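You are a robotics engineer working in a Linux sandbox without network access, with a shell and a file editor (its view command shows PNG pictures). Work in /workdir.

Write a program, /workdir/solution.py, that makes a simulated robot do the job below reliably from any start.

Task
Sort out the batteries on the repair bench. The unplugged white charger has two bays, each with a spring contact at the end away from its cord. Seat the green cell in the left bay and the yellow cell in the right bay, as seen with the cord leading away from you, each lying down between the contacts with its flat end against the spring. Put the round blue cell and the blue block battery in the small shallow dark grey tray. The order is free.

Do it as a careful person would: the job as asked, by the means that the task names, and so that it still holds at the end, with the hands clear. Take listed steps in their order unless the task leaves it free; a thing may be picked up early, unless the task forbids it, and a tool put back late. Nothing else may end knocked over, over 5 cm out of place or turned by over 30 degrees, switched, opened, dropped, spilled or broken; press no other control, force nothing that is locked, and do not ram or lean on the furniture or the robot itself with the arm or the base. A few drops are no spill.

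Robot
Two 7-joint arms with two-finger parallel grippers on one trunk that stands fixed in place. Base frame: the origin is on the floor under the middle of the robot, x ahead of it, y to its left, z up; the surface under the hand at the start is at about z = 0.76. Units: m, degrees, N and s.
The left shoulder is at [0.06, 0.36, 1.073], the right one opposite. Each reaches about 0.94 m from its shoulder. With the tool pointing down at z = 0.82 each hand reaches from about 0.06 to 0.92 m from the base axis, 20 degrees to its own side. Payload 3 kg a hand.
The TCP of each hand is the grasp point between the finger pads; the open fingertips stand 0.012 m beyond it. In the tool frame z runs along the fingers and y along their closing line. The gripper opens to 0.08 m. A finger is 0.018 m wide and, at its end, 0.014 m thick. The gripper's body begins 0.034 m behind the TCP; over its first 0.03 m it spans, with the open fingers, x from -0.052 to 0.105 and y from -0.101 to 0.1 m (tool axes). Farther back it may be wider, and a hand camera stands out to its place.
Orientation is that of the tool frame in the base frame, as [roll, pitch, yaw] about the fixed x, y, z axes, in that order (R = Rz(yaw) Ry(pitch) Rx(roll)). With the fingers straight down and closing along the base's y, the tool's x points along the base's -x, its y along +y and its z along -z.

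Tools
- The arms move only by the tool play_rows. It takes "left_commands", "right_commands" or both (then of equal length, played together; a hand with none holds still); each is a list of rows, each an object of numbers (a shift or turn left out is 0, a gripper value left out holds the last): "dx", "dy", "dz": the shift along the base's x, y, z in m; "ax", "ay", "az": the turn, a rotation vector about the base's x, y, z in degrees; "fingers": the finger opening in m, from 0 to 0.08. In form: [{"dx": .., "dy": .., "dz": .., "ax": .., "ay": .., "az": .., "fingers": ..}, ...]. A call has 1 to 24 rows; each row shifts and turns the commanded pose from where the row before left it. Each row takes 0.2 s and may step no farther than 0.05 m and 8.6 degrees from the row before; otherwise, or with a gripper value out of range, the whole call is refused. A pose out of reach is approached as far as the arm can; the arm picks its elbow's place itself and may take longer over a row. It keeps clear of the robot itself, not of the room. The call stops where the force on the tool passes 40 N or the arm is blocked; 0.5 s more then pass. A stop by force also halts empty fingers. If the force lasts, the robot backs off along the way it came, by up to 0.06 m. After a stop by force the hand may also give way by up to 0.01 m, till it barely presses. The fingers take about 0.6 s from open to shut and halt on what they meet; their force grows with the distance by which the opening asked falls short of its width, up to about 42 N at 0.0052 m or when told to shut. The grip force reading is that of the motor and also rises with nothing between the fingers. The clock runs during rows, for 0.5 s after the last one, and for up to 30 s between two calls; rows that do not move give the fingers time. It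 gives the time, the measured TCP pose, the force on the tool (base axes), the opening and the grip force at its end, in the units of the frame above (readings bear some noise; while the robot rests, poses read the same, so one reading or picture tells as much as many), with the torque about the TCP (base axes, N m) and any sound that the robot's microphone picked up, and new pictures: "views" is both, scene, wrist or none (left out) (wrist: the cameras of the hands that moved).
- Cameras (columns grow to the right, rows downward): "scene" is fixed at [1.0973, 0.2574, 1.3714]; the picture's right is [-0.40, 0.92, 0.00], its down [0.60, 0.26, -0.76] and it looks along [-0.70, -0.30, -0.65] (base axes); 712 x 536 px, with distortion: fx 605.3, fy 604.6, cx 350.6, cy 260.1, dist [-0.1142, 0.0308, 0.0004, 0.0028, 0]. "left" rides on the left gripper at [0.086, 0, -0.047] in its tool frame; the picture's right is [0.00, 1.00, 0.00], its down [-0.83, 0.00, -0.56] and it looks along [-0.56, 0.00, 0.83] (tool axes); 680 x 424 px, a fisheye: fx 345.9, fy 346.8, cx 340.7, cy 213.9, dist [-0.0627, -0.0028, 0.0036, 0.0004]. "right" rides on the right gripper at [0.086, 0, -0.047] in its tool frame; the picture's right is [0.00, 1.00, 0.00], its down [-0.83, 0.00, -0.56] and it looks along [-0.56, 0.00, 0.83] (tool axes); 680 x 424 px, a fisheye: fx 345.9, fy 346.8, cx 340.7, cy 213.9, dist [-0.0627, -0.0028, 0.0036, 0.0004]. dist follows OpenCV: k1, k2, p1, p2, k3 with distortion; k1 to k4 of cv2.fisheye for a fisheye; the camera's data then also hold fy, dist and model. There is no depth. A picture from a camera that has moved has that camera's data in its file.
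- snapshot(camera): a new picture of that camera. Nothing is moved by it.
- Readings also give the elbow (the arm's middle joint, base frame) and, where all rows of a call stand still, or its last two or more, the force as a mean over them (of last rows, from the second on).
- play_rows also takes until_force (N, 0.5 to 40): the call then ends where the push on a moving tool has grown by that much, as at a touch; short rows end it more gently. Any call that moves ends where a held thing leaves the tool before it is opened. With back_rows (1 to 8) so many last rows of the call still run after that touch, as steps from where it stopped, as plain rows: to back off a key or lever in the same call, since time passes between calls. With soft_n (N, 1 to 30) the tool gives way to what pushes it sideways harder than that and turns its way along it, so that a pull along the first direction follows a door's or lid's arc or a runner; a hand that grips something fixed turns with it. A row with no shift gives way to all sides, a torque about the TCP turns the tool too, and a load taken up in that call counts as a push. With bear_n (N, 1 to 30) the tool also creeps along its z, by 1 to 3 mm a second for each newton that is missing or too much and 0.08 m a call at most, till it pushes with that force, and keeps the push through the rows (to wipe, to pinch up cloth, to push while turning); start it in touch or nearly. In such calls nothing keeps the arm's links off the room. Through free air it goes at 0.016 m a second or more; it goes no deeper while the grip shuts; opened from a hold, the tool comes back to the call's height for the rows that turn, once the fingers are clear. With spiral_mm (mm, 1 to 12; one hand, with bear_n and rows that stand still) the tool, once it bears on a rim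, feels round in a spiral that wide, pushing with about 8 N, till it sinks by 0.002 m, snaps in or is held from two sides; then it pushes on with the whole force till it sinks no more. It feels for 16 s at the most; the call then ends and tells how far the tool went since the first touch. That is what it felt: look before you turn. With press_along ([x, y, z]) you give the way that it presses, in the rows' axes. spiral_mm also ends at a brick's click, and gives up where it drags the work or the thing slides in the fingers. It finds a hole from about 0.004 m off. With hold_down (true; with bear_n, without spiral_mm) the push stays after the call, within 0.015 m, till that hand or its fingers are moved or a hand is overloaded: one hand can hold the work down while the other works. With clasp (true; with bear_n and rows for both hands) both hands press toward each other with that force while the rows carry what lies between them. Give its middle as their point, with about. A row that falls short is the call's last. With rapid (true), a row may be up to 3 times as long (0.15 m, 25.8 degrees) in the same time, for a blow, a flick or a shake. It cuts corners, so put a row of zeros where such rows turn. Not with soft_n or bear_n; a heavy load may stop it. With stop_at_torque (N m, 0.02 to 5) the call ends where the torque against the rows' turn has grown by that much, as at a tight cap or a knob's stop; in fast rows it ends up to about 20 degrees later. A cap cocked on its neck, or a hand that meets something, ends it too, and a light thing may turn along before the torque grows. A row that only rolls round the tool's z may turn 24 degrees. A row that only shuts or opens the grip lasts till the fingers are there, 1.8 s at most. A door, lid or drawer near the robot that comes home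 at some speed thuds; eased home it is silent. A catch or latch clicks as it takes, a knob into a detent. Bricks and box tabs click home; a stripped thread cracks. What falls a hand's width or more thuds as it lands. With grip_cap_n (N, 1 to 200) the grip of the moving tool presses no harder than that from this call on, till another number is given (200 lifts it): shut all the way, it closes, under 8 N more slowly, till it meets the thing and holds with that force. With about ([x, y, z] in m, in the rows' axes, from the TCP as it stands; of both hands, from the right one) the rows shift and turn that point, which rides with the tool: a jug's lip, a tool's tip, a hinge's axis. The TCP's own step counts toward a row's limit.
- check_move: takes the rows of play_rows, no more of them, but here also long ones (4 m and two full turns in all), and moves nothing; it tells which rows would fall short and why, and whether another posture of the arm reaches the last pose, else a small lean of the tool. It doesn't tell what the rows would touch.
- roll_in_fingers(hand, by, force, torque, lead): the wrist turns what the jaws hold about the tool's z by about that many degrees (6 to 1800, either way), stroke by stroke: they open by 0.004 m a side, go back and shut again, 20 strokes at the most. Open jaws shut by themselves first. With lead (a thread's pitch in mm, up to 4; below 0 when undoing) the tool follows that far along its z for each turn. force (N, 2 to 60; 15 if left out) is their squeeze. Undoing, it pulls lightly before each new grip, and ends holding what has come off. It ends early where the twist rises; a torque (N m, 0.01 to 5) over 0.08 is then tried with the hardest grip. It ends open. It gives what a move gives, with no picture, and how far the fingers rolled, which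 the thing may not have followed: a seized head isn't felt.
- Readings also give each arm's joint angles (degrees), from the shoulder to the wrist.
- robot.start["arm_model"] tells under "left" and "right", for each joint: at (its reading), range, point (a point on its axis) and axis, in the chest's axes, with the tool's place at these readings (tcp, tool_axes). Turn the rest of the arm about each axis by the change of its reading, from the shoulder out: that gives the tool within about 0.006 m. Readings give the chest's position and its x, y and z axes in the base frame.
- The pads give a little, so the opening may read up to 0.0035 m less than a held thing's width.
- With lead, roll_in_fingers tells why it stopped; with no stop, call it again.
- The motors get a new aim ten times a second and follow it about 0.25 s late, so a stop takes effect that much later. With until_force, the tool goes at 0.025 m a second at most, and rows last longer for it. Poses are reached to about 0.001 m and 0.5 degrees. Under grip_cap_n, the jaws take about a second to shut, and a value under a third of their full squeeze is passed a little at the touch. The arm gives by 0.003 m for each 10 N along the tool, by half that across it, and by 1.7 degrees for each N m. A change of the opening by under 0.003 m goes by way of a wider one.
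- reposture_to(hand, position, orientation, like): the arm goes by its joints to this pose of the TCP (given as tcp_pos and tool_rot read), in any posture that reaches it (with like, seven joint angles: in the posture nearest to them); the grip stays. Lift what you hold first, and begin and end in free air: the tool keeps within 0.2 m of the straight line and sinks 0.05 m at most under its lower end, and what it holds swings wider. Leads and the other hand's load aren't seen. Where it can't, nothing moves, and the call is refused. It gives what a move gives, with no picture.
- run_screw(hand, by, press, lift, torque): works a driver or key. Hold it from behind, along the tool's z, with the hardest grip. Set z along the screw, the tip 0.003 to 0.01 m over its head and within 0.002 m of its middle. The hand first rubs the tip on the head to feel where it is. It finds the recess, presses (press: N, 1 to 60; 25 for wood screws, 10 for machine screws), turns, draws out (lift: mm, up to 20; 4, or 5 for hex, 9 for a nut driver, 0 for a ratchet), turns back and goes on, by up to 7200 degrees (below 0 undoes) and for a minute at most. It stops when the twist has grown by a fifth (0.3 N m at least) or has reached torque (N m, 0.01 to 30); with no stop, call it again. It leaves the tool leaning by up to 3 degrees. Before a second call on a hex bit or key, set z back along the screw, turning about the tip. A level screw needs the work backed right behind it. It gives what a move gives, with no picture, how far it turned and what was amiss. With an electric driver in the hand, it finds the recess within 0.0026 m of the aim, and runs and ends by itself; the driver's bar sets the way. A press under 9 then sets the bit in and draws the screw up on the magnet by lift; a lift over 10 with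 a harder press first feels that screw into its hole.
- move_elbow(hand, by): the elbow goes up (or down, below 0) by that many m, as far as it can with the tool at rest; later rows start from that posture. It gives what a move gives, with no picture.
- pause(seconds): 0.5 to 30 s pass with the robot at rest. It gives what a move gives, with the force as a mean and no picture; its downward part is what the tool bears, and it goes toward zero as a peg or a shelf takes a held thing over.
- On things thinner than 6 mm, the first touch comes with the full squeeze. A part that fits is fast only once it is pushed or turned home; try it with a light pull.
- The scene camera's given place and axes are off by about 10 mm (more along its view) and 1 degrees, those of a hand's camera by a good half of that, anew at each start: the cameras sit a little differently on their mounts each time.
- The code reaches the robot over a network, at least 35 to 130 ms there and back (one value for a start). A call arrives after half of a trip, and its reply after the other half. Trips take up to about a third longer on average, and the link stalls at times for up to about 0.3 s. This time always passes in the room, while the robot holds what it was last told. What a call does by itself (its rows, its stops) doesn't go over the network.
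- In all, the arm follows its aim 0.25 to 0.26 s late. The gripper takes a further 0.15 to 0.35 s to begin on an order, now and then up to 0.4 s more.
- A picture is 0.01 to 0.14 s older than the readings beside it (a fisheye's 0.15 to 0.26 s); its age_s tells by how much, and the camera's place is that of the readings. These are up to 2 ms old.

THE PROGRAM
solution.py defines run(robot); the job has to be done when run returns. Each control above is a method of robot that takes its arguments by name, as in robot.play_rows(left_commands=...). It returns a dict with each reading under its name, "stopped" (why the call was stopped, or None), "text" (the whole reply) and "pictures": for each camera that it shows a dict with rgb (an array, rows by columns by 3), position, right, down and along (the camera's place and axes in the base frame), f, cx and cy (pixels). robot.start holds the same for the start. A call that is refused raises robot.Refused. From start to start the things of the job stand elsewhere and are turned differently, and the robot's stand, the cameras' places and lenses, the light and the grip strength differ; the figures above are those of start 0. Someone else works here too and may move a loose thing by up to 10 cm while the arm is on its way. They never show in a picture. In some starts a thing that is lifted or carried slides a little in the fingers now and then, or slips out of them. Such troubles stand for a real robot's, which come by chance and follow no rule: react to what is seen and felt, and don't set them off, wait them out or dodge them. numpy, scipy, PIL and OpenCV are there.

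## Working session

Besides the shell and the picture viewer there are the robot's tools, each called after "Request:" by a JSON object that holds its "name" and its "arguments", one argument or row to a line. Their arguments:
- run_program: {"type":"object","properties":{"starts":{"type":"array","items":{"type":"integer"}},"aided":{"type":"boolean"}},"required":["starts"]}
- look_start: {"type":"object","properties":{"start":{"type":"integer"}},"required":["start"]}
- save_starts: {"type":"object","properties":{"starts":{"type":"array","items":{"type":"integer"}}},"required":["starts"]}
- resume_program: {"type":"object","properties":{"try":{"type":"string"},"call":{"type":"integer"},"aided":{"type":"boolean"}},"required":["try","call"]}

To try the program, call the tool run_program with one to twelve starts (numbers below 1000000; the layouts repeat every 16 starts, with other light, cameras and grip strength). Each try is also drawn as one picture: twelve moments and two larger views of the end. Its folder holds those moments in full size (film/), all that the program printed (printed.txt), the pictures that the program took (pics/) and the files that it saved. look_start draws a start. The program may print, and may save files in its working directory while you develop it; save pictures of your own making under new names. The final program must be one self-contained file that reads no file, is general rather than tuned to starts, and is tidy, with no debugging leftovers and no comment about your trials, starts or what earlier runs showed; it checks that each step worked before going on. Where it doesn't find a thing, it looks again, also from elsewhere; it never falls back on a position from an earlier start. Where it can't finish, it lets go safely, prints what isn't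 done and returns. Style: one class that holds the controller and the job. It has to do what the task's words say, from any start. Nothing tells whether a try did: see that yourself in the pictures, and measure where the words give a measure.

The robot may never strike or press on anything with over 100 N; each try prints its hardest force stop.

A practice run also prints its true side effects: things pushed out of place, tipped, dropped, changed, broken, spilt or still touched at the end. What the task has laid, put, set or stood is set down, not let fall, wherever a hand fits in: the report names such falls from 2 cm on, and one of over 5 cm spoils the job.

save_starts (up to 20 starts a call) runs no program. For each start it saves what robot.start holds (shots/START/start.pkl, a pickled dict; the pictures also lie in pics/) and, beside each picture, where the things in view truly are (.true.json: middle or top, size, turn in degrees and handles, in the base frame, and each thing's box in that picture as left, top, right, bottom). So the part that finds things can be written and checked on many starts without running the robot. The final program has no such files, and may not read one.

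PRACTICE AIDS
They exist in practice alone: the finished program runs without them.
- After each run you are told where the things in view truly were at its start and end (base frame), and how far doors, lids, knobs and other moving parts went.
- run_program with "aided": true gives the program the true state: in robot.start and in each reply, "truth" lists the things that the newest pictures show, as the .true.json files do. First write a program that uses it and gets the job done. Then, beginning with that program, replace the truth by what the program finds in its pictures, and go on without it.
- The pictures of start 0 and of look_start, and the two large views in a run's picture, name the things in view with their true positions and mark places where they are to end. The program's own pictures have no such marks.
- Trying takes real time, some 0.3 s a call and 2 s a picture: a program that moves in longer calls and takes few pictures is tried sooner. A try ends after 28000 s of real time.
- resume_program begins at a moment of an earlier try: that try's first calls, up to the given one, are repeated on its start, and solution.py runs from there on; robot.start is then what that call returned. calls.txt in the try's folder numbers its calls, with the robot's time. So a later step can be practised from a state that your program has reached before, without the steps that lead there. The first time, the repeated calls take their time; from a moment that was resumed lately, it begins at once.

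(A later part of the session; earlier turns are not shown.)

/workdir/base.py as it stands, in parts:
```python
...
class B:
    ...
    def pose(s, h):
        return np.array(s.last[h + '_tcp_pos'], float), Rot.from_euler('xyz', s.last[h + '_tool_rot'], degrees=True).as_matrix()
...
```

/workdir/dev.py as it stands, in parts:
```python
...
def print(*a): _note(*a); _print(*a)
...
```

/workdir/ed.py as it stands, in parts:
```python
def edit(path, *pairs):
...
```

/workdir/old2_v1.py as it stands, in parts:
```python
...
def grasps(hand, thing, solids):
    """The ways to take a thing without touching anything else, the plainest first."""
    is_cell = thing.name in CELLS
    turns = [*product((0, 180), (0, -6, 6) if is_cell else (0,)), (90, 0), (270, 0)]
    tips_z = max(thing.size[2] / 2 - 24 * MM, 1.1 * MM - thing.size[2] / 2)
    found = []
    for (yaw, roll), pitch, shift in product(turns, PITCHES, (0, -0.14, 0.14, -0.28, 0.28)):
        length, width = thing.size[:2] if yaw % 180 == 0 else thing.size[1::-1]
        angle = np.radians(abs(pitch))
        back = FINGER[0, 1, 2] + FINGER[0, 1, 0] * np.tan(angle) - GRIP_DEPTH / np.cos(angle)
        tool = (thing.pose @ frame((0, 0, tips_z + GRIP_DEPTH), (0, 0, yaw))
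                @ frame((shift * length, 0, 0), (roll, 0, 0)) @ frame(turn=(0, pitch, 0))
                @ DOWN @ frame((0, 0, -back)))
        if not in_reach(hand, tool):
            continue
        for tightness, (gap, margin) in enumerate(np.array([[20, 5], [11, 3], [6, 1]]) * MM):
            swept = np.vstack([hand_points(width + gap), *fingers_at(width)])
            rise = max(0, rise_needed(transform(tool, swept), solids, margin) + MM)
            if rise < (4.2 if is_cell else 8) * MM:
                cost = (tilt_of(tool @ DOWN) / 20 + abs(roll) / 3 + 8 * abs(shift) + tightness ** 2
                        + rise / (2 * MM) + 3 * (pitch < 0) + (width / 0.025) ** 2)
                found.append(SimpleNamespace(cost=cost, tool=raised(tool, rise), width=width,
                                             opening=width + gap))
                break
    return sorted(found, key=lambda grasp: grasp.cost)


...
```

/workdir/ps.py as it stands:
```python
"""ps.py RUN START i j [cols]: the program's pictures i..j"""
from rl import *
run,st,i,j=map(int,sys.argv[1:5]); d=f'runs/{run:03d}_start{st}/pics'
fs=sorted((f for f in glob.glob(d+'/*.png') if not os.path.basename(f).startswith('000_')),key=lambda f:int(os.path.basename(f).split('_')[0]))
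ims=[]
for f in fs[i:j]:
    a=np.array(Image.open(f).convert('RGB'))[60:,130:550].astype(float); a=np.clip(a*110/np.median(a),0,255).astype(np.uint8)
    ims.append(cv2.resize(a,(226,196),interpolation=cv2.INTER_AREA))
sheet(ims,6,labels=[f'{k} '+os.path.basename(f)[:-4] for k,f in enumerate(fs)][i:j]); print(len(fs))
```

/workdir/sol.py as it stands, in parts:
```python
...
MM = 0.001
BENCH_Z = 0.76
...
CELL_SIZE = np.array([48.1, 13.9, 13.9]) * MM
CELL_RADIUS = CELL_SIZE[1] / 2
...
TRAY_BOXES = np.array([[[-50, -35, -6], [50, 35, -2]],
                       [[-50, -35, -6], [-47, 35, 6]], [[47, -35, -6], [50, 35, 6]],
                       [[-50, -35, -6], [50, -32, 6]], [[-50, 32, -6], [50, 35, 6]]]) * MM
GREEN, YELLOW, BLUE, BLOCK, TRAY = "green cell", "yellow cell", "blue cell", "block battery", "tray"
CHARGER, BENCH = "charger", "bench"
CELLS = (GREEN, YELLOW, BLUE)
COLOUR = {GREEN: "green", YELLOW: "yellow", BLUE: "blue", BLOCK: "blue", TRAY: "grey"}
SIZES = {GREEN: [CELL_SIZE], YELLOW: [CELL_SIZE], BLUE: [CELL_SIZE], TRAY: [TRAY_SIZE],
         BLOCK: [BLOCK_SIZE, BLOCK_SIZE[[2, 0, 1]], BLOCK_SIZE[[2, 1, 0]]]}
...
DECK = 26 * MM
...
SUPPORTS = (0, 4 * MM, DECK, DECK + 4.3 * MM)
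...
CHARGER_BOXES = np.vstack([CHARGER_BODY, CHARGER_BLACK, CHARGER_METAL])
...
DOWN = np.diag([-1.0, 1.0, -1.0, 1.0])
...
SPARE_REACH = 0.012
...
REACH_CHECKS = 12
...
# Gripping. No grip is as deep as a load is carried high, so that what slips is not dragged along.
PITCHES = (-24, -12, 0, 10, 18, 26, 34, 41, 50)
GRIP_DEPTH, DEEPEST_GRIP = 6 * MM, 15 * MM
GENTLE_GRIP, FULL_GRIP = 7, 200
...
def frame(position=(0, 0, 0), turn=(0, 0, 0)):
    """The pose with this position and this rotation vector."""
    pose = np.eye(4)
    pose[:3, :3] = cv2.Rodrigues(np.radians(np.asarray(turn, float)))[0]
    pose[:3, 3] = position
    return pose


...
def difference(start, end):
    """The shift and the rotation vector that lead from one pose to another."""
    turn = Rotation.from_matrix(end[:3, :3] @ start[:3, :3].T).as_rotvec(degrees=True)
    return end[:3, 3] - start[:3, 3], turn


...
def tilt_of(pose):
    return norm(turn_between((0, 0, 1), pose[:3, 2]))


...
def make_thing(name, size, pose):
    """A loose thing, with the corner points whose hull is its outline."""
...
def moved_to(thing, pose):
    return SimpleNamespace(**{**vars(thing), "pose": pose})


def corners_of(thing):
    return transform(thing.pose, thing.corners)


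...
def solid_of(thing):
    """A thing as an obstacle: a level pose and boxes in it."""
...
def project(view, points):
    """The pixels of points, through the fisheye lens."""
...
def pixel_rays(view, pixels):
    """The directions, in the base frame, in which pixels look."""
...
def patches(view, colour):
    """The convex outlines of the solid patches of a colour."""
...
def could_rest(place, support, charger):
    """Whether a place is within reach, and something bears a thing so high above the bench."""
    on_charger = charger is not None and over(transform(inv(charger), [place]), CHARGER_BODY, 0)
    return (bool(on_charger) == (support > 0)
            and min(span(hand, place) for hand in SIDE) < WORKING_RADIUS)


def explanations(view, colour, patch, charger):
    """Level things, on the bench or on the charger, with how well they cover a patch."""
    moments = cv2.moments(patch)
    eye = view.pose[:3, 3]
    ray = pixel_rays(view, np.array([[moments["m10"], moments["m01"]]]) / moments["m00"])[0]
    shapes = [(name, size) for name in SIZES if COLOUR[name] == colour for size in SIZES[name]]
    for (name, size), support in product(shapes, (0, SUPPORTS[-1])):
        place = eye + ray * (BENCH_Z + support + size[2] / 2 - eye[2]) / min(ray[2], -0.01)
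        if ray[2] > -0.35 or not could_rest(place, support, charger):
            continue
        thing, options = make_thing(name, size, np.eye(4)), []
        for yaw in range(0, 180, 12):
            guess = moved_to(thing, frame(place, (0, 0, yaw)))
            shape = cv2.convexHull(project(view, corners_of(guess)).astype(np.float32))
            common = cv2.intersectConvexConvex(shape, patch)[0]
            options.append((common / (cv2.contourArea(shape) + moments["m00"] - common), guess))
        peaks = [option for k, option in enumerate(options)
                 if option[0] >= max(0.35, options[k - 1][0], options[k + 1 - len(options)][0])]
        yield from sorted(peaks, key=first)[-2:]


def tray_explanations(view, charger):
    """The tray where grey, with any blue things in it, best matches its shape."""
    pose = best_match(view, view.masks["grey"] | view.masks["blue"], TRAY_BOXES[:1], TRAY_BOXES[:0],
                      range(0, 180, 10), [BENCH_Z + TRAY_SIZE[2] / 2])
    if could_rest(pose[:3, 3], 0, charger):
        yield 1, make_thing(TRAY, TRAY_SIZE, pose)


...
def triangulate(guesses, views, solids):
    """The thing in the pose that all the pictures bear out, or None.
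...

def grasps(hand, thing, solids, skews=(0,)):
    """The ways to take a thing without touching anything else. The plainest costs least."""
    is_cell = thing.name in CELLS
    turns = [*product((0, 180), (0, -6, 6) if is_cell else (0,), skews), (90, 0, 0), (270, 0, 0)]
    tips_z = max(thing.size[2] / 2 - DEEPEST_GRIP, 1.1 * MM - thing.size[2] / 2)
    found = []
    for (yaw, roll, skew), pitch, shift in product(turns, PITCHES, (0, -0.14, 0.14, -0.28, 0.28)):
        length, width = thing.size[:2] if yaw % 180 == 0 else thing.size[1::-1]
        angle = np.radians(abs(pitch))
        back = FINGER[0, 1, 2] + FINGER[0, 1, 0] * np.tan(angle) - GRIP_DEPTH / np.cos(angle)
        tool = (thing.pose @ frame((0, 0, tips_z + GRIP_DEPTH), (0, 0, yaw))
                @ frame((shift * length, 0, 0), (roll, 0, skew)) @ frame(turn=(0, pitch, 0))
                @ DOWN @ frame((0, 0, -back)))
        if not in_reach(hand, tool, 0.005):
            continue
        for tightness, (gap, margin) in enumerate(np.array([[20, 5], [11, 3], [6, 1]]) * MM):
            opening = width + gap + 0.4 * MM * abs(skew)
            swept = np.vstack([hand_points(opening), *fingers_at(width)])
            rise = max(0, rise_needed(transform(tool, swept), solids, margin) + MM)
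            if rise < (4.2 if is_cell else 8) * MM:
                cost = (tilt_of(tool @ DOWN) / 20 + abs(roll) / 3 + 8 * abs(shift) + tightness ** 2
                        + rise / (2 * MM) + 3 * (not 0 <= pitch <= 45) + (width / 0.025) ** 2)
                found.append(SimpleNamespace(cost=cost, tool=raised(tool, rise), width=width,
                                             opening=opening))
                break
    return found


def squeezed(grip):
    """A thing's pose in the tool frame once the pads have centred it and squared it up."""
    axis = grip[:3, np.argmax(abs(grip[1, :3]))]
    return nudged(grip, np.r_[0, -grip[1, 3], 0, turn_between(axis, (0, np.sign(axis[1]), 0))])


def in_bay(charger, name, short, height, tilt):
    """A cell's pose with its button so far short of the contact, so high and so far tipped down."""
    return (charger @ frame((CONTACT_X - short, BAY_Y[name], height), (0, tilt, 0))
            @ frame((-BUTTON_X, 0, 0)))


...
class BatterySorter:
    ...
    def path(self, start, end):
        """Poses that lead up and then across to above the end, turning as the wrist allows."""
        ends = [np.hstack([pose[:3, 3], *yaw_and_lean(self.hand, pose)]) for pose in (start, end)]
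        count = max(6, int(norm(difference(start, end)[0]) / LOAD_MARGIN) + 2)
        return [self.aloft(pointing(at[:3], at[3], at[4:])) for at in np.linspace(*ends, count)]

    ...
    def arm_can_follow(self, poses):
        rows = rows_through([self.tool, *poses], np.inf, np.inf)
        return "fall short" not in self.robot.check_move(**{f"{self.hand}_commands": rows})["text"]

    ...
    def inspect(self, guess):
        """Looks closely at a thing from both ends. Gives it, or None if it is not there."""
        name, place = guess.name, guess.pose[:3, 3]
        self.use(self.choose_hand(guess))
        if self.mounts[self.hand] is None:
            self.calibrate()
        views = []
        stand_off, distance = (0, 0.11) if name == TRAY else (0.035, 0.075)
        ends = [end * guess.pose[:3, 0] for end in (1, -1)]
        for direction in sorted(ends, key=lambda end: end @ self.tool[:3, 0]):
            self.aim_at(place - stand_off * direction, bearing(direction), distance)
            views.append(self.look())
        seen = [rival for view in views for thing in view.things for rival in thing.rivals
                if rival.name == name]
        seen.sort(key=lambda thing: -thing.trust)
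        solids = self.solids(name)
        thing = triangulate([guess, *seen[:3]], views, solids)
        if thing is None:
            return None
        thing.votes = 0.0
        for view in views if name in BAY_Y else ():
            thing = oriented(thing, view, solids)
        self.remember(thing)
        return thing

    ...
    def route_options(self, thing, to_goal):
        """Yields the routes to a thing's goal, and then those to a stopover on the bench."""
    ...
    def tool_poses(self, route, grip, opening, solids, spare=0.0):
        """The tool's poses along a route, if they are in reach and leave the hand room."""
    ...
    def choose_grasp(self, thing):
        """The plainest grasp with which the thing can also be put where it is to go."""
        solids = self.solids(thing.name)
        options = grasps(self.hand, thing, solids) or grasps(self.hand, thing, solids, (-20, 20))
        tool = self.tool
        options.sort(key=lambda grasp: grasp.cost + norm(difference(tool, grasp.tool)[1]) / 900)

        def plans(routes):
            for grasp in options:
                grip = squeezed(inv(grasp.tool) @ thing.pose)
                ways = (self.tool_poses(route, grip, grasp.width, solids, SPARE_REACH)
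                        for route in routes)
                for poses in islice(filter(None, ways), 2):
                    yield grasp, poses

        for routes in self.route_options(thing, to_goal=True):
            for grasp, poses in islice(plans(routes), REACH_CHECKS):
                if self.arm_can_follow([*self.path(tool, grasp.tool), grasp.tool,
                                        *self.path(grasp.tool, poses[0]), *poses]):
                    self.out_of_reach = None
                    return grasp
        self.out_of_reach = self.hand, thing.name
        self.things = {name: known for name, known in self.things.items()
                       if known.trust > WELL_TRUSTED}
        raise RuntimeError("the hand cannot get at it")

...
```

View /workdir/v/a.png

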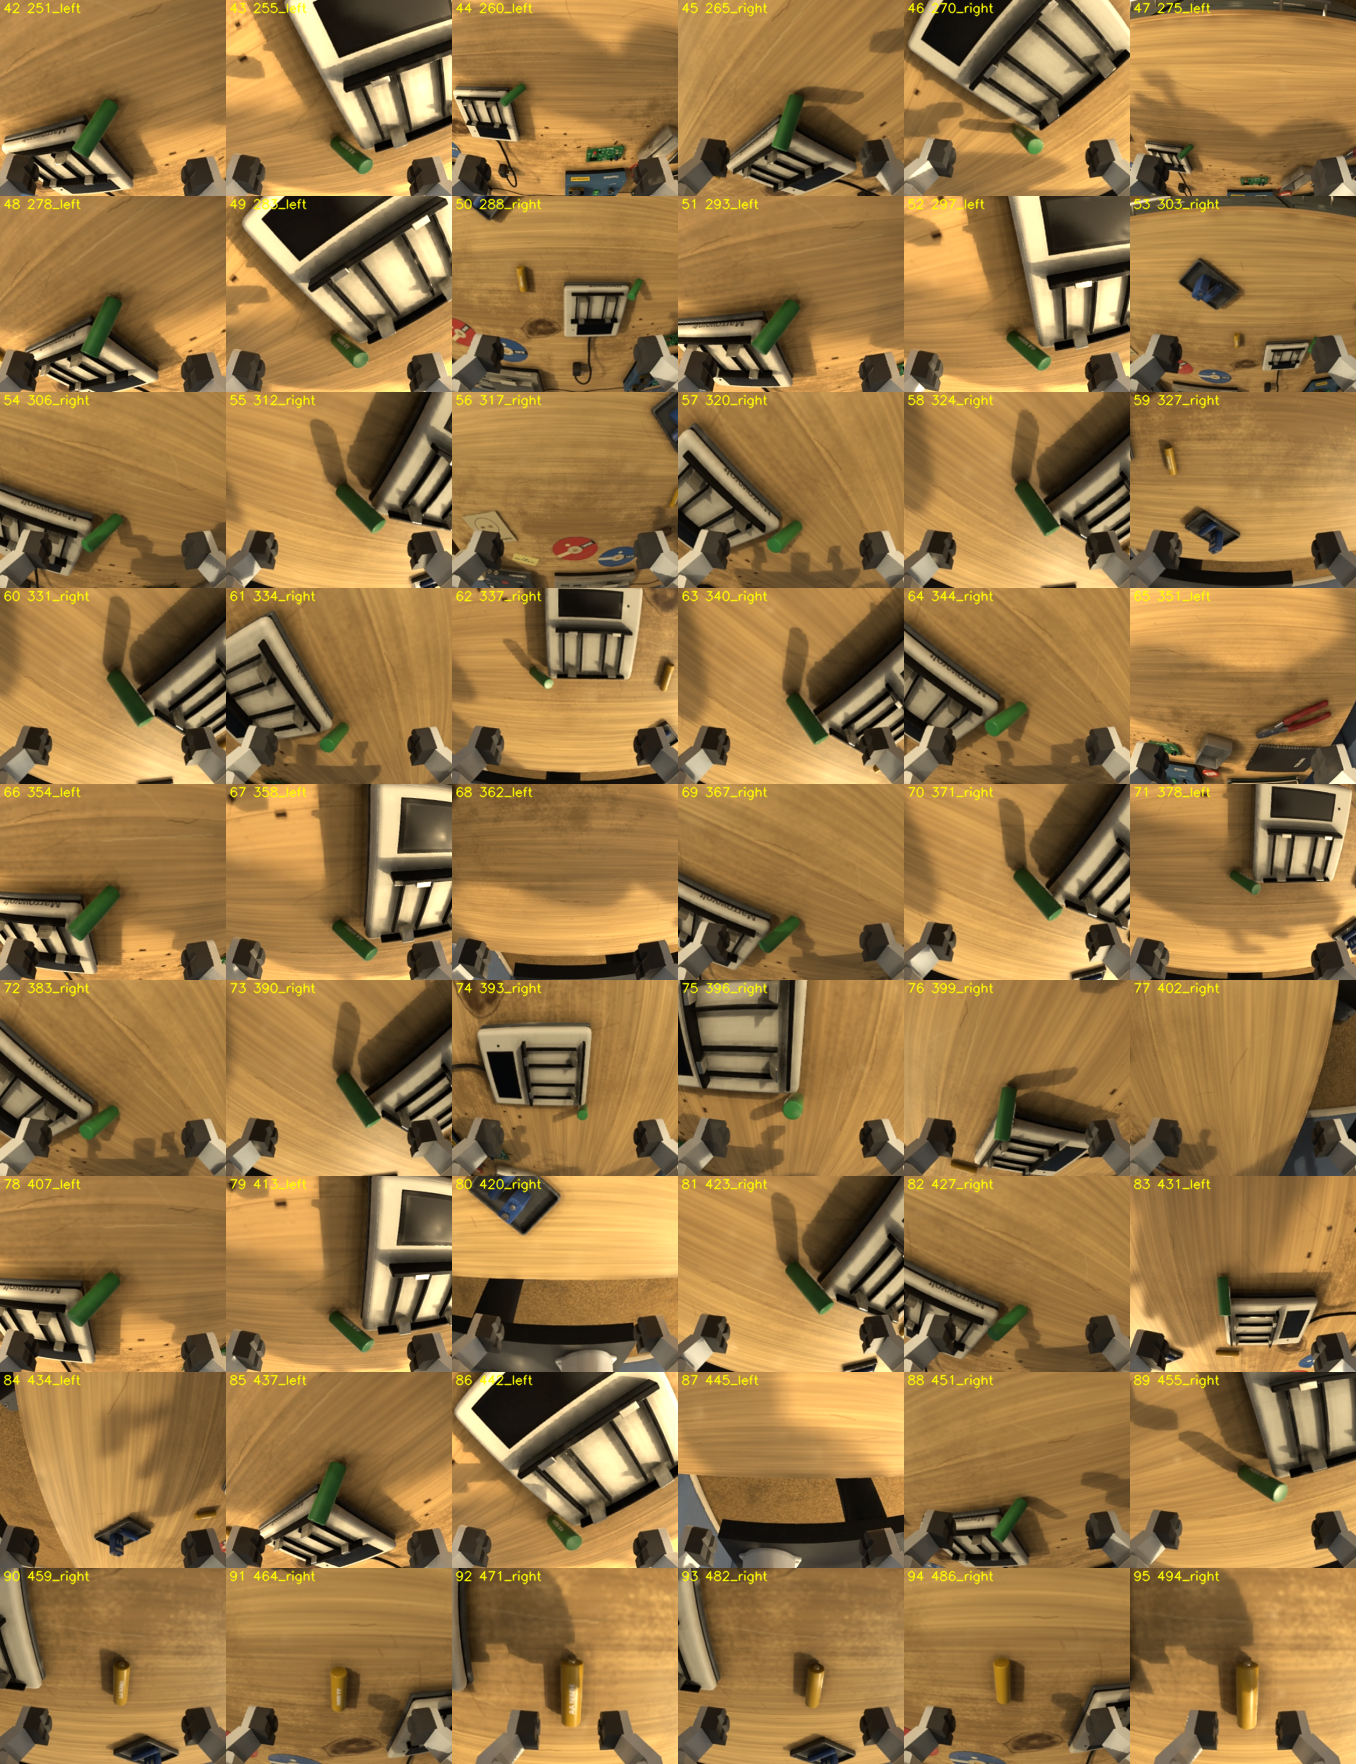

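View /workdir/runs/025_start145/film.png

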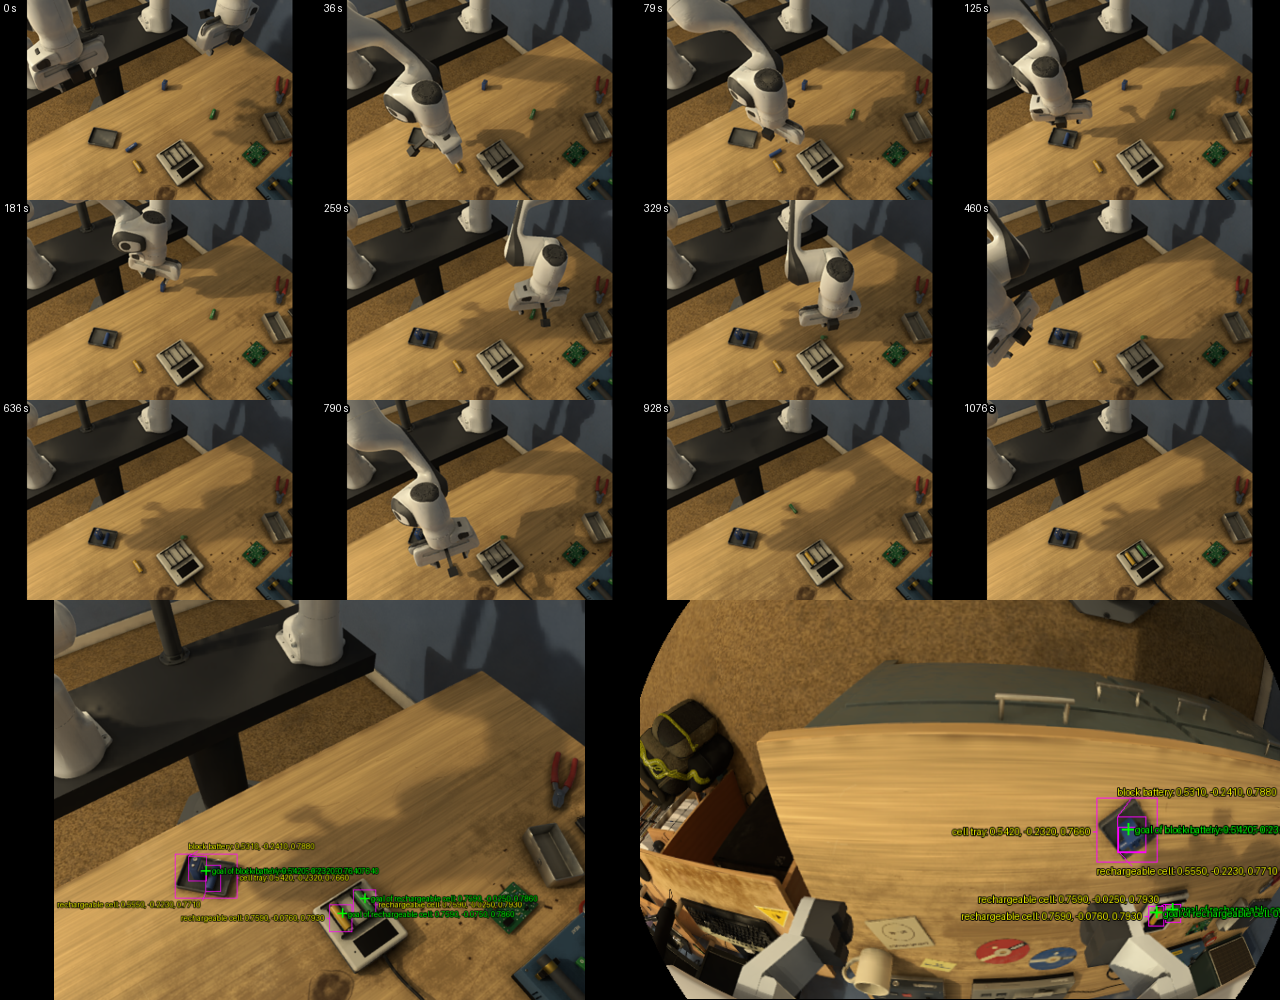

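```bash
cd /workdir && python ps.py 025 145 96 114; ls; cat mk.sh; cat ed.py; cat rl.py
```

```text
130
b1.py
b2.pkl
b2.py
b3.py
base.py
bm.py
c1.py
c2.py
c3.py
c4.py
c5.py
cal0.pkl
cal0b.pkl
cam0.py
col.py
corr0.npy
dev.py
drop.py
e1.py
e2.py
e3.py
e4.py
e5.py
ed.py
final_v1.py
final_v2.py
fitgeo.py
fitgeo2.py
g1.py
g2.py
g3.py
geo.pkl
h1.py
h2.py
h3.py
h4.py
h5.py
h6.py
k1.py
k10.py
k11.py
k12.py
k2.py
k3.py
k4.py
k5.py
k6.py
k7.py
k8.py
k8b.py
k9.py
m0.pkl
mk.sh
mkpol.py
mkset.py
mont.py
old1_v1.py
old1_v2.py
old2_v1.py
old2_v2.py
ov.py
p1_vision.py
p2_job.py
pics
pol.pkl
ps.py
pv.py
q1.py
q2.py
q3.py
q4.py
q5.py
q6.py
rl.py
runs
shots
single.pkl
sol.py
solA.py
solution.py
start0
t1.py
t2.py
t3.py
t4.py
t5.py
t6.py
t7.py
tab.py
v
#!/bin/sh
# mk.sh [dev|drop]
cd /workdir
cat p1_vision.py p2_job.py > sol.py
case "$1" in dev) cat sol.py dev.py > solution.py;; drop) cat sol.py dev.py drop.py > solution.py;; *) cp sol.py solution.py;; esac
python -c "import solution"
def edit(path, *pairs):
    s=open(path).read()
    for a,b in zip(pairs[::2],pairs[1::2]):
        if isinstance(a,tuple):
            i=s.index(a[0]); j=s.index(a[1],i+1); s=s[:i]+b+s[j:]
        else:
            assert s.count(a)==1,(s.count(a),a); s=s.replace(a,b)
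    open(path,'w').write(s)
"""offline helpers: load recorded views"""
import pickle, glob, os, sys
from PIL import Image
from sol import *
import sol
def P(pose): return f"({pose[0,3]*1000:.1f},{pose[1,3]*1000:.1f},{pose[2,3]*1000:.1f} yaw {bearing(pose[:,0]):.1f} el {np.degrees(np.arcsin(np.clip(pose[2,0],-1,1))):.1f})"
def load(run,start='*'):
    d=glob.glob(f'/workdir/runs/{int(run):03d}_start{start}')[0]
    L=pickle.load(open(d+'/log.pkl','rb'))
    fs=sorted((f for f in glob.glob(d+'/pics/*.png') if not os.path.basename(f).startswith('000_')),key=lambda f:int(os.path.basename(f).split('_')[0]))
    assert len(fs)==len(L),(len(fs),len(L))
    for l,f in zip(L,fs): l['file']=f
    for h in SIDE:
        m=[l['mount'] for l in L if l['hand']==h and l['mount'] is not None]
        for l in L:
            if l['hand']==h: l['final_mount']=m[-1] if m else None
    return L
def V(l,final=False):
    p=dict(l['picture']); p['rgb']=np.array(Image.open(l['file']).convert('RGB'))
    return make_view(p,l['final_mount' if final else 'mount'],l['tool'],l['opening'])
def truths(l):
    """true things in this view (names by colour)"""
    out=[]
    for t in l['truth'] or []:
        if t['name']=='rechargeable cell': out.append(('cell',frame(t['centre'],(0,0,t['yaw']+90)),t))
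        if t['name']=='block battery': out.append((BLOCK,frame(t['centre'],(0,0,t['yaw'])),t))
        if t['name']=='cell tray' and 'centre' in t: out.append((TRAY,frame(t['centre'],(0,0,t['yaw'])),t))
    return out
def crop(view,things=(),blobs=(),centre=None,half=70,out=340,mask=None,gain=1.0,marks=()):
    if centre is None: centre=project(view,things[0].pose[:3,3])
    s=out/(2*half); x0,y0=centre[0]-half,centre[1]-half
    M=np.array([[s,0,-x0*s],[0,s,-y0*s]])
    rgb=np.clip(view.rgb*gain,0,255).astype(np.uint8)
    if mask is not None: rgb=rgb.copy(); rgb[mask]=rgb[mask]//2+np.array([127,0,127],np.uint8)
    im=cv2.warpAffine(rgb,M,(out,out),flags=cv2.INTER_CUBIC)
    f=lambda p:np.round(((np.asarray(p)-(x0,y0))*s)*16).astype(np.int32)
    for c in cv2.findContours(view.clear.astype(np.uint8),cv2.RETR_LIST,cv2.CHAIN_APPROX_NONE)[0]: cv2.polylines(im,[f(c[:,0])],True,(0,255,255),1,cv2.LINE_AA,4)
    for t in things:
        rim=rim_of(view,corners_of(t),200)
        cv2.polylines(im,[f(project(view,rim))],True,(255,0,0),1,cv2.LINE_AA,4)
    for b in blobs:
        if b is None: continue
        for p in project(view,view.pose[:3,3]+np.c_[b.edge,np.ones(len(b.edge))]@b.axes.T): cv2.circle(im,tuple(map(int,f(p))),14,(255,255,255),-1,cv2.LINE_AA,4)
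    for p in marks: cv2.circle(im,tuple(map(int,f(p))),14,(255,0,255),-1,cv2.LINE_AA,4)
    return im
def sheet(ims,cols=4,name='v/a.png',labels=None):
    ims=list(ims)
    if labels:
        for i,t in zip(ims,labels): cv2.putText(i,str(t),(3,12),0,0.42,(255,255,0),1,cv2.LINE_AA)
    while len(ims)%cols: ims.append(np.zeros_like(ims[0]))
    Image.fromarray(np.vstack([np.hstack(ims[i:i+cols]) for i in range(0,len(ims),cols)])).save(name)

np.set_printoptions(legacy='1.25',suppress=True,linewidth=200)
```

View /workdir/v/a.png

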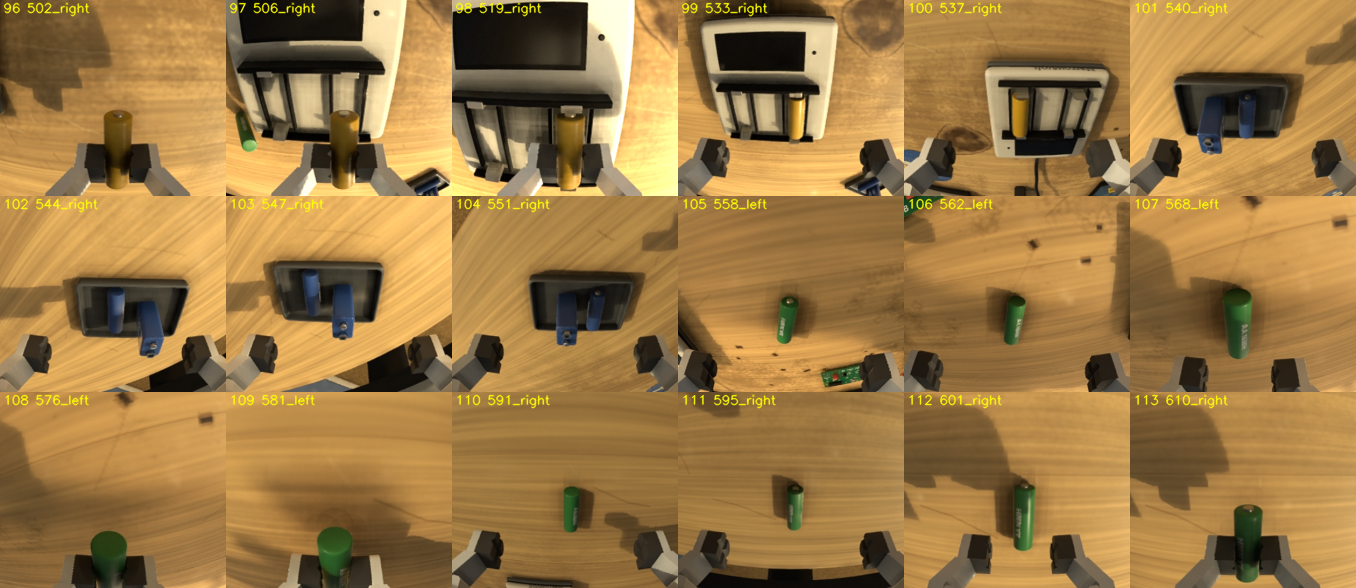

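```bash
cd /workdir && cat dev.py drop.py; nproc; cat > r1.py <<'E'
"""grasp coverage over plausible resting poses"""
from rl import *
from multiprocessing import Pool
charger=frame((0.708,0,BENCH_Z+DECK)); tray=frame((0.52,-0.15,BENCH_Z+0.006),(0,0,30))
def rest(kind,r):
    solids={CHARGER:(charger,CHARGER_BOXES),TRAY:(tray,TRAY_BOXES)}
    cell=make_thing(YELLOW,CELL_SIZE,np.eye(4))
    a=r.choice([r.uniform(-4,4),r.uniform(-50,50)]); gap=r.choice([0,r.uniform(0,20)])*MM
    d=gap+0.024*abs(np.sin(np.radians(a)))+CELL_RADIUS*np.cos(np.radians(a))
    if kind=='side': pose=charger@frame((r.uniform(-30,70)*MM,-0.0575-d,CELL_RADIUS-DECK),(0,0,a))
    if kind=='front': pose=charger@frame((-0.043-d,r.uniform(-40,40)*MM,CELL_RADIUS-DECK),(0,0,90+a))
    if kind=='trayout': pose=tray@frame((r.uniform(-30,30)*MM,0.035+d,CELL_RADIUS-0.006),(0,0,a))
    if kind=='trayin': pose=tray@frame((r.uniform(-21,21)*MM,0.032-d,CELL_RADIUS-0.002),(0,0,a))
    if kind=='cell':
        o=frame((0.6,-0.25,BENCH_Z+CELL_RADIUS)); solids[GREEN]=solid_of(make_thing(GREEN,CELL_SIZE,o)); pose=o@frame((r.uniform(-15,15)*MM,-CELL_RADIUS-d,0),(0,0,a))
    if kind.endswith('+'): solids[GREEN]=solid_of(make_thing(GREEN,CELL_SIZE,in_bay(charger,GREEN,0,CELL_RADIUS,0)))
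    if kind.startswith('groove'): a=r.uniform(-3,3); gap=r.uniform(-6,6)*MM; pose=charger@frame((r.uniform(-7,2)*MM,gap,CELL_RADIUS),(0,0,a))
    if kind.startswith('outer'): a=r.uniform(-3,3); gap=-r.uniform(43,52)*MM; pose=charger@frame((r.uniform(-7,2)*MM,gap,CELL_RADIUS),(0,0,a))
    if kind.startswith('bay'): a=r.uniform(-20,20); pose=in_bay(charger,YELLOW,r.uniform(0,4)*MM*np.sign(a),CELL_RADIUS+max(0,-0.05*np.sin(np.radians(a))),a)
    if kind.startswith('across'): a=r.uniform(30,150); gap=r.uniform(-1,1)*(20-24*abs(np.cos(np.radians(a))))*MM; pose=charger@frame((gap,r.uniform(-35,-10)*MM,CELL_RADIUS+0.0043),(0,0,a))
    if kind.startswith('screen'): pose=charger@frame((0.0311+d,r.uniform(-40,20)*MM,CELL_RADIUS),(0,0,90+a))
    return moved_to(cell,pose),solids,(round(a),round(gap*1000))
def one(k):
    t,s,info=rest(k[0],np.random.default_rng(k[1]))
    g=grasps('right',t,s) or (grasps('right',t,s,(-20,20)) if 'skews' in grasps.__code__.co_varnames[:4] else grasps('right',t,s,True))
    return bool(g),info
if __name__=='__main__':
  with Pool() as p:
    for kind in 'side front trayout trayin cell groove groove+ outer+ bay+ across+ screen+'.split():
        R=p.map(one,[(kind,i) for i in range(40)])
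        print(kind,sum(ok for ok,_ in R),'/40',sorted(i for ok,i in R if not ok)[::2][:12],flush=True)
E
time OMP_NUM_THREADS=1 python r1.py 2>&1 | tail -20
```

```text
# ======== development recorder (never part of the final file)
import pickle as _pk, time as _time, traceback as _tb, copy as _copy
_LOG = []
def _p(pose):
    return f"({pose[0,3]*1000:.1f},{pose[1,3]*1000:.1f},{pose[2,3]*1000:.1f} yaw {bearing(pose[:,0]):.1f} el {np.degrees(np.arcsin(np.clip(pose[2,0],-1,1))):.1f})"
def _wrap(name, after=None, before=None):
    inner = getattr(BatterySorter, name)
    def outer(self, *a, **k):
        if before: before(self, *a, **k)
        r = inner(self, *a, **k)
        if after: after(self, r, *a, **k)
        return r
    setattr(BatterySorter, name, outer)
_TXT = []
_print = print
def _note(*a): _TXT.append(' '.join(map(str, a)))
def print(*a): _note(*a); _print(*a)
def _say(self, *a): _note(f"  [{self.readings['time']:.0f}s v{len(_LOG)-1} c{self.robot.n} {self.hand[0]}]", *a)
def _view(self, v):
    _LOG.append(dict(picture={k: x for k, x in v.picture.items() if k != 'rgb'}, hand=self.hand, tool=self.tool, opening=self.opening,
                     mount=self.mounts[self.hand], charger=self.charger, things=_copy.deepcopy(self.things), held=_copy.deepcopy(self.held),
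                     truth=self.robot.truth, where=[f.name for f in _tb.extract_stack() if f.name in vars(BatterySorter)], call=self.robot.n))
_wrap('take_view', _view)
_wrap('calibrate', lambda s, r: _say(s, 'mount', np.round(s.mounts[s.hand][:3,3]*1000,1), np.round(difference(np.eye(4), s.mounts[s.hand])[1],2), 'charger', _p(s.charger)))
_wrap('inspect', lambda s, r, g: _say(s, 'inspect', g.name, r and _p(r.pose) + ' %.2f votes %.1f' % (r.trust, r.votes) or 'FAILED' + _p(g.pose), 'q', *np.round(s.readings[s.hand + '_joint angles'][:3]).astype(int)))
_wrap('choose_grasp', lambda s, r, t: _say(s, 'grasp cost', round(r.cost,2), 'open', round(r.opening,3), 'grip', _p(inv(r.tool) @ t.pose)))
_wrap('measure_grip', lambda s, r, v, m: _say(s, '  held', s._b, '->', _p(s.held.pose), 'ag %.2f' % agreement(v, s.carried, {}), 'votes %.2f' % s.held.votes * (s.held.name in BAY_Y)), lambda s, v, m: setattr(s, '_b', _p(s.held.pose)))
_wrap('choose_route', lambda s, r, *a, **k: r[0].goal == BENCH and _say(s, '  route', r[0].goal, _p(r[0].poses[-1])))
_wrap('release', None, lambda s: _say(s, 'release', _p(s.carried.pose), 'F', s.readings[s.hand + '_ft_force'], s.held.name in BAY_Y and s.charger is not None and _p(inv(s.charger) @ s.carried.pose) or ''))
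_wrap('feel', lambda s, r, *a, **k: (k['force'] == 12 or (k['force'] == 10 and r)) and _say(s, '  feel', k['force'], r, 'left', np.round((s.tool - a[-1])[:3,3]*1000,1), s.readings[s.hand + '_ft_force']))
_wrap('press_home', lambda s, r, n: _say(s, 'pressed tip z', round(transform(s.tool, FINGER_POINTS[FINGER_POINTS[:,1]==0])[:,2].min()*1000,1), 'F', s.readings[s.hand + '_ft_force']))
_wrap('set_fingers', lambda s, r, o, **k: k and _say(s, '  grip', k['grip_cap_n'], round(s.opening*1000,1), s.readings[s.hand + '_gripper_force']))
class _Robot:
    def __init__(s, r): s.r = r; s.start = r.start; s.Refused = r.Refused; s.truth = None; s.n = 0; s.t = {}
    def __getattr__(s, name):
        def call(**k):
            if sum(s.t.values()) > 1700: raise SystemExit('dev time cap')
            t = _time.time(); o = getattr(s.r, name)(**k); s.n += 1; s.t[name] = s.t.get(name, 0) + _time.time() - t
            if name == 'snapshot': s.truth = o.get('truth')
            if name == 'check_move' and 'every row' not in o['text']: _note('   check:', o['text'][:200].replace('\n', ' '))
            if name == 'play_rows':
                ex = [k for k in o if k not in s.start and 'mean force' not in k and 'joints allow' not in k and 'so far' not in k]
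                if ex and not o['stopped']: _note('   c', s.n, 'EXTRA', {k: o[k] for k in ex})
                if o['stopped'] and 'as much as was asked' not in o['stopped']: _note('   c', s.n, 'STOP', o['stopped'])
            return o
        return call
_run = run
def run(robot):
    r = _Robot(robot); t = _time.time()
    try: _run(r)
    finally:
        _pk.dump(_LOG, open('log.pkl', 'wb'))
        open('log.txt', 'w').write('\n'.join(_TXT) + '\n')
        print('views', len(_LOG), 'calls', r.n, 'real', round(_time.time() - t), {k: round(v) for k, v in r.t.items()})


# ======== development only: drops things on purpose to exercise the recovery
_deliver = BatterySorter.deliver
_dropped = {}
def _faulty(self, to_goal):
    name = self.held.name
    route, poses = self.choose_route(to_goal)
    if route.goal != BENCH and _dropped.get(name, 0) < 1:
        _dropped[name] = _dropped.get(name, 0) + 1
        rng = np.random.default_rng(int(self.robot.start['left_tcp_pos'][0] * 1e4) + len(_LOG))
        rows = rows_through([self.tool, *self.path(self.tool, poses[0])], 0.018, 6)
        self.play(rows[:int(len(rows) * rng.uniform(0.7, 1.05))])
        _say(self, 'DROP', name, _p(self.carried.pose))
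        self.readings = self.robot.play_rows(**{f"{self.hand}_commands": [{"fingers": self.opening + .008}]})
        self.set_fingers(0)
    return _deliver(self, to_goal)
BatterySorter.deliver = _faulty
2
side 34 /40 [(-19, 0), (-7, 0), (-4, 0)]
front 40 /40 []
trayout 40 /40 []
trayin 18 /40 [(-19, 0), (-4, 5), (-3, 0), (-3, 12), (-2, 0), (-1, 0), (0, 0), (0, 13), (2, 0), (2, 2), (3, 5)]
cell 40 /40 []
groove 0 /40 [(-3, -4), (-3, -1), (-2, -6), (-2, -1), (-2, 5), (-1, -3), (-1, -1), (-1, 4), (0, -4), (0, 3), (0, 6), (1, -6)]
groove+ 0 /40 [(-3, -4), (-3, -1), (-2, -6), (-2, -1), (-2, 5), (-1, -3), (-1, -1), (-1, 4), (0, -4), (0, 3), (0, 6), (1, -6)]
outer+ 40 /40 []
bay+ 40 /40 []
across+ 40 /40 []
screen+ 36 /40 [(-19, 0), (-7, 0)]
real	2m59.918s
user	5m38.637s
sys	0m0.099s
```

```bash
cd /workdir && cp p1_vision.py old1_v3.py && cp p2_job.py old2_v3.py && grep -n "^def grasps\|^def explanations\|^PITCHES\|def choose_grasp\|def inspect" p1_vision.py p2_job.py && python - <<'E'
from ed import edit
edit('p1_vision.py',
'''PITCHES = (-24, -12, 0, 10, 18, 26, 34, 41, 50)
''','''# A manner gives the skews, the shifts off the middle and how far up flat faces the pads may sit.
PLAIN = SimpleNamespace(skews=(0,), shifts=(0, -0.14, 0.14, -0.28, 0.28), rise=6 * MM)
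AWKWARD = SimpleNamespace(skews=(0, -10, 10, -20, 20), shifts=(0, -0.28, 0.28, -0.45, 0.45),
                          rise=10.4 * MM)
RISE_ON_ROUND = 4.6 * MM
PITCHES = (-24, -12, 0, 10, 18, 26, 34, 41, 50)
''',
('def explanations(','def tray_explanations('),
'''def middle_ray(view, patch):
    moments = cv2.moments(patch)
    return pixel_rays(view, np.array([[moments["m10"], moments["m01"]]]) / moments["m00"])[0]


def overlap(view, thing, patch):
    """From 0 to 1: how well a thing covers a patch."""
    shape = cv2.convexHull(project(view, corners_of(thing)).astype(np.float32))
    common = cv2.intersectConvexConvex(shape, patch)[0]
    return common / (cv2.contourArea(shape) + cv2.contourArea(patch) - common)


def explanations(view, colour, patch, charger):
    """Level things, on the bench or on the charger, with how well they cover a patch."""
    eye, ray = view.pose[:3, 3], middle_ray(view, patch)
    shapes = [(name, size) for name in SIZES if COLOUR[name] == colour for size in SIZES[name]]
    for (name, size), support in product(shapes, (0, SUPPORTS[-1])):
        place = eye + ray * (BENCH_Z + support + size[2] / 2 - eye[2]) / min(ray[2], -0.01)
        if ray[2] > -0.35 or not could_rest(place, support, charger):
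            continue
        thing = make_thing(name, size, np.eye(4))
        guesses = [moved_to(thing, frame(place, (0, 0, yaw))) for yaw in range(0, 180, 12)]
        options = [(overlap(view, guess, patch), guess) for guess in guesses]
        peaks = [option for k, option in enumerate(options)
                 if option[0] >= max(0.35, options[k - 1][0], options[k + 1 - len(options)][0])]
        yield from sorted(peaks, key=first)[-2:]


def leaning_guesses(cell, views):
    """Yields the cell, leaning or upright nearby, wherever patches in two pictures line up."""
    eyes = np.array([view.pose[:3, 3] for view in views])
    for pair in product(*(patches(view, COLOUR[cell.name]) for view in views)):
        rays = np.array(list(map(middle_ray, views, pair)))
        depths = np.linalg.lstsq(rays.T * (1, -1), eyes[1] - eyes[0], rcond=None)[0]
        ends = eyes + depths[:, None] * rays
        if norm(ends[1] - ends[0]) < 0.012 and norm(ends[0] - cell.pose[:3, 3]) < 0.08:
            guesses = [moved_to(cell, frame(ends.mean(0), (0, 0, yaw)) @ frame(turn=(0, tilt, 0)))
                       for yaw, tilt in product(range(0, 360, 15), range(15, 91, 15))]
            guesses.sort(key=lambda guess: sum(map(overlap, views, [guess] * 2, pair)))
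            yield from guesses[-3:]


''')
import re
for f in ('p1_vision.py','p2_job.py'):
    s=open(f).read()
    if 'def grasps(' in s:
        edit(f,
'def grasps(hand, thing, solids, skews=(0,)):','def grasps(hand, thing, solids, manner=PLAIN):',
'''    turns = [*product((0, 180), (0, -6, 6) if is_cell else (0,), skews), (90, 0, 0), (270, 0, 0)]
''','''    turns = [*product((0, 180), (0, -6, 6) if is_cell else (0,)), (90, 0), (270, 0)]
''',
'''    for (yaw, roll, skew), pitch, shift in product(turns, PITCHES, (0, -0.14, 0.14, -0.28, 0.28)):
''','''    for (yaw, roll), skew, pitch, shift in product(turns, manner.skews, PITCHES, manner.shifts):
''',
'''            if rise < (4.2 if is_cell else 8) * MM:
                cost = (tilt_of(tool @ DOWN) / 20 + abs(roll) / 3 + 8 * abs(shift) + tightness ** 2
                        + rise / (2 * MM) + 3 * (not 0 <= pitch <= 45) + (width / 0.025) ** 2)
''','''            if rise < (RISE_ON_ROUND if is_cell and length > width else manner.rise):
                cost = (tilt_of(tool @ DOWN) / 20 + abs(roll) / 3 + abs(skew) / 5 + 8 * abs(shift)
                        + tightness ** 2 + rise / (2 * MM) + 3 * (not 0 <= pitch <= 45)
                        + (width / 0.025) ** 2)
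''')
edit('p2_job.py',
'''        thing = triangulate([guess, *seen[:3]], views, solids)
        if thing is None:
            return None
''','''        thing = triangulate([guess, *seen[:3]], views, solids)
        if thing is None and name in CELLS:
            thing = triangulate([guess, *leaning_guesses(guess, views)], views, solids)
        if thing is None:
            return None
''',
('''        options = grasps(self.hand, thing, solids) or''','''                if self.arm_can_follow([*self.path(tool, grasp.tool)'''),
'''        tool = self.tool

        def effort(grasp):
            return grasp.cost + norm(difference(tool, grasp.tool)[1]) / 900

        def plans(manner, routes):
            for grasp in sorted(grasps(self.hand, thing, solids, manner), key=effort):
                grip = squeezed(inv(grasp.tool) @ thing.pose)
                ways = (self.tool_poses(route, grip, grasp.width, solids, SPARE_REACH)
                        for route in routes)
                for poses in islice(filter(None, ways), 2):
                    yield grasp, poses

        for manner, routes in product((PLAIN, AWKWARD), self.route_options(thing, to_goal=True)):
            for grasp, poses in islice(plans(manner, routes), REACH_CHECKS):
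''')
edit('r1.py',"(grasps('right',t,s,(-20,20)) if 'skews' in grasps.__code__.co_varnames[:4] else grasps('right',t,s,True))","grasps('right',t,s,AWKWARD)",
"'side front trayout trayin cell groove groove+ outer+ bay+ across+ screen+'","'side trayin groove groove+ screen+'")
E
cat p1_vision.py p2_job.py > sol.py; time OMP_NUM_THREADS=1 python r1.py 2>&1 | tail -20
```

```text
p1_vision.py:118:PITCHES = (-24, -12, 0, 10, 18, 26, 34, 41, 50)
p1_vision.py:536:def explanations(view, colour, patch, charger):
p2_job.py:54:def grasps(hand, thing, solids, skews=(0,)):
p2_job.py:421:    def inspect(self, guess):
p2_job.py:484:    def choose_grasp(self, thing):
side 40 /40 []
trayin 40 /40 []
groove 40 /40 []
groove+ 40 /40 []
screen+ 40 /40 []
real	2m29.911s
user	4m37.702s
sys	0m0.079s
```

```bash
cd /workdir && for t in 025_start145:43 025_start141:53 024_start132:44 024_start132:42; do d=${t%:*}; k=${t#*:}; echo $d $k $(grep snapshot runs/$d/calls.txt | sed -n ${k}p); done
```

```text
025_start145 43 217 331.1 s snapshot
025_start141 53 277 398.5 s snapshot
024_start132 44 229 327.1 s snapshot
024_start132 42 206 301.4 s snapshot
```

```bash
cd /workdir && ./mk.sh dev && echo "ORDER = (GREEN,)" >> solution.py
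```

```text
(no output)
```

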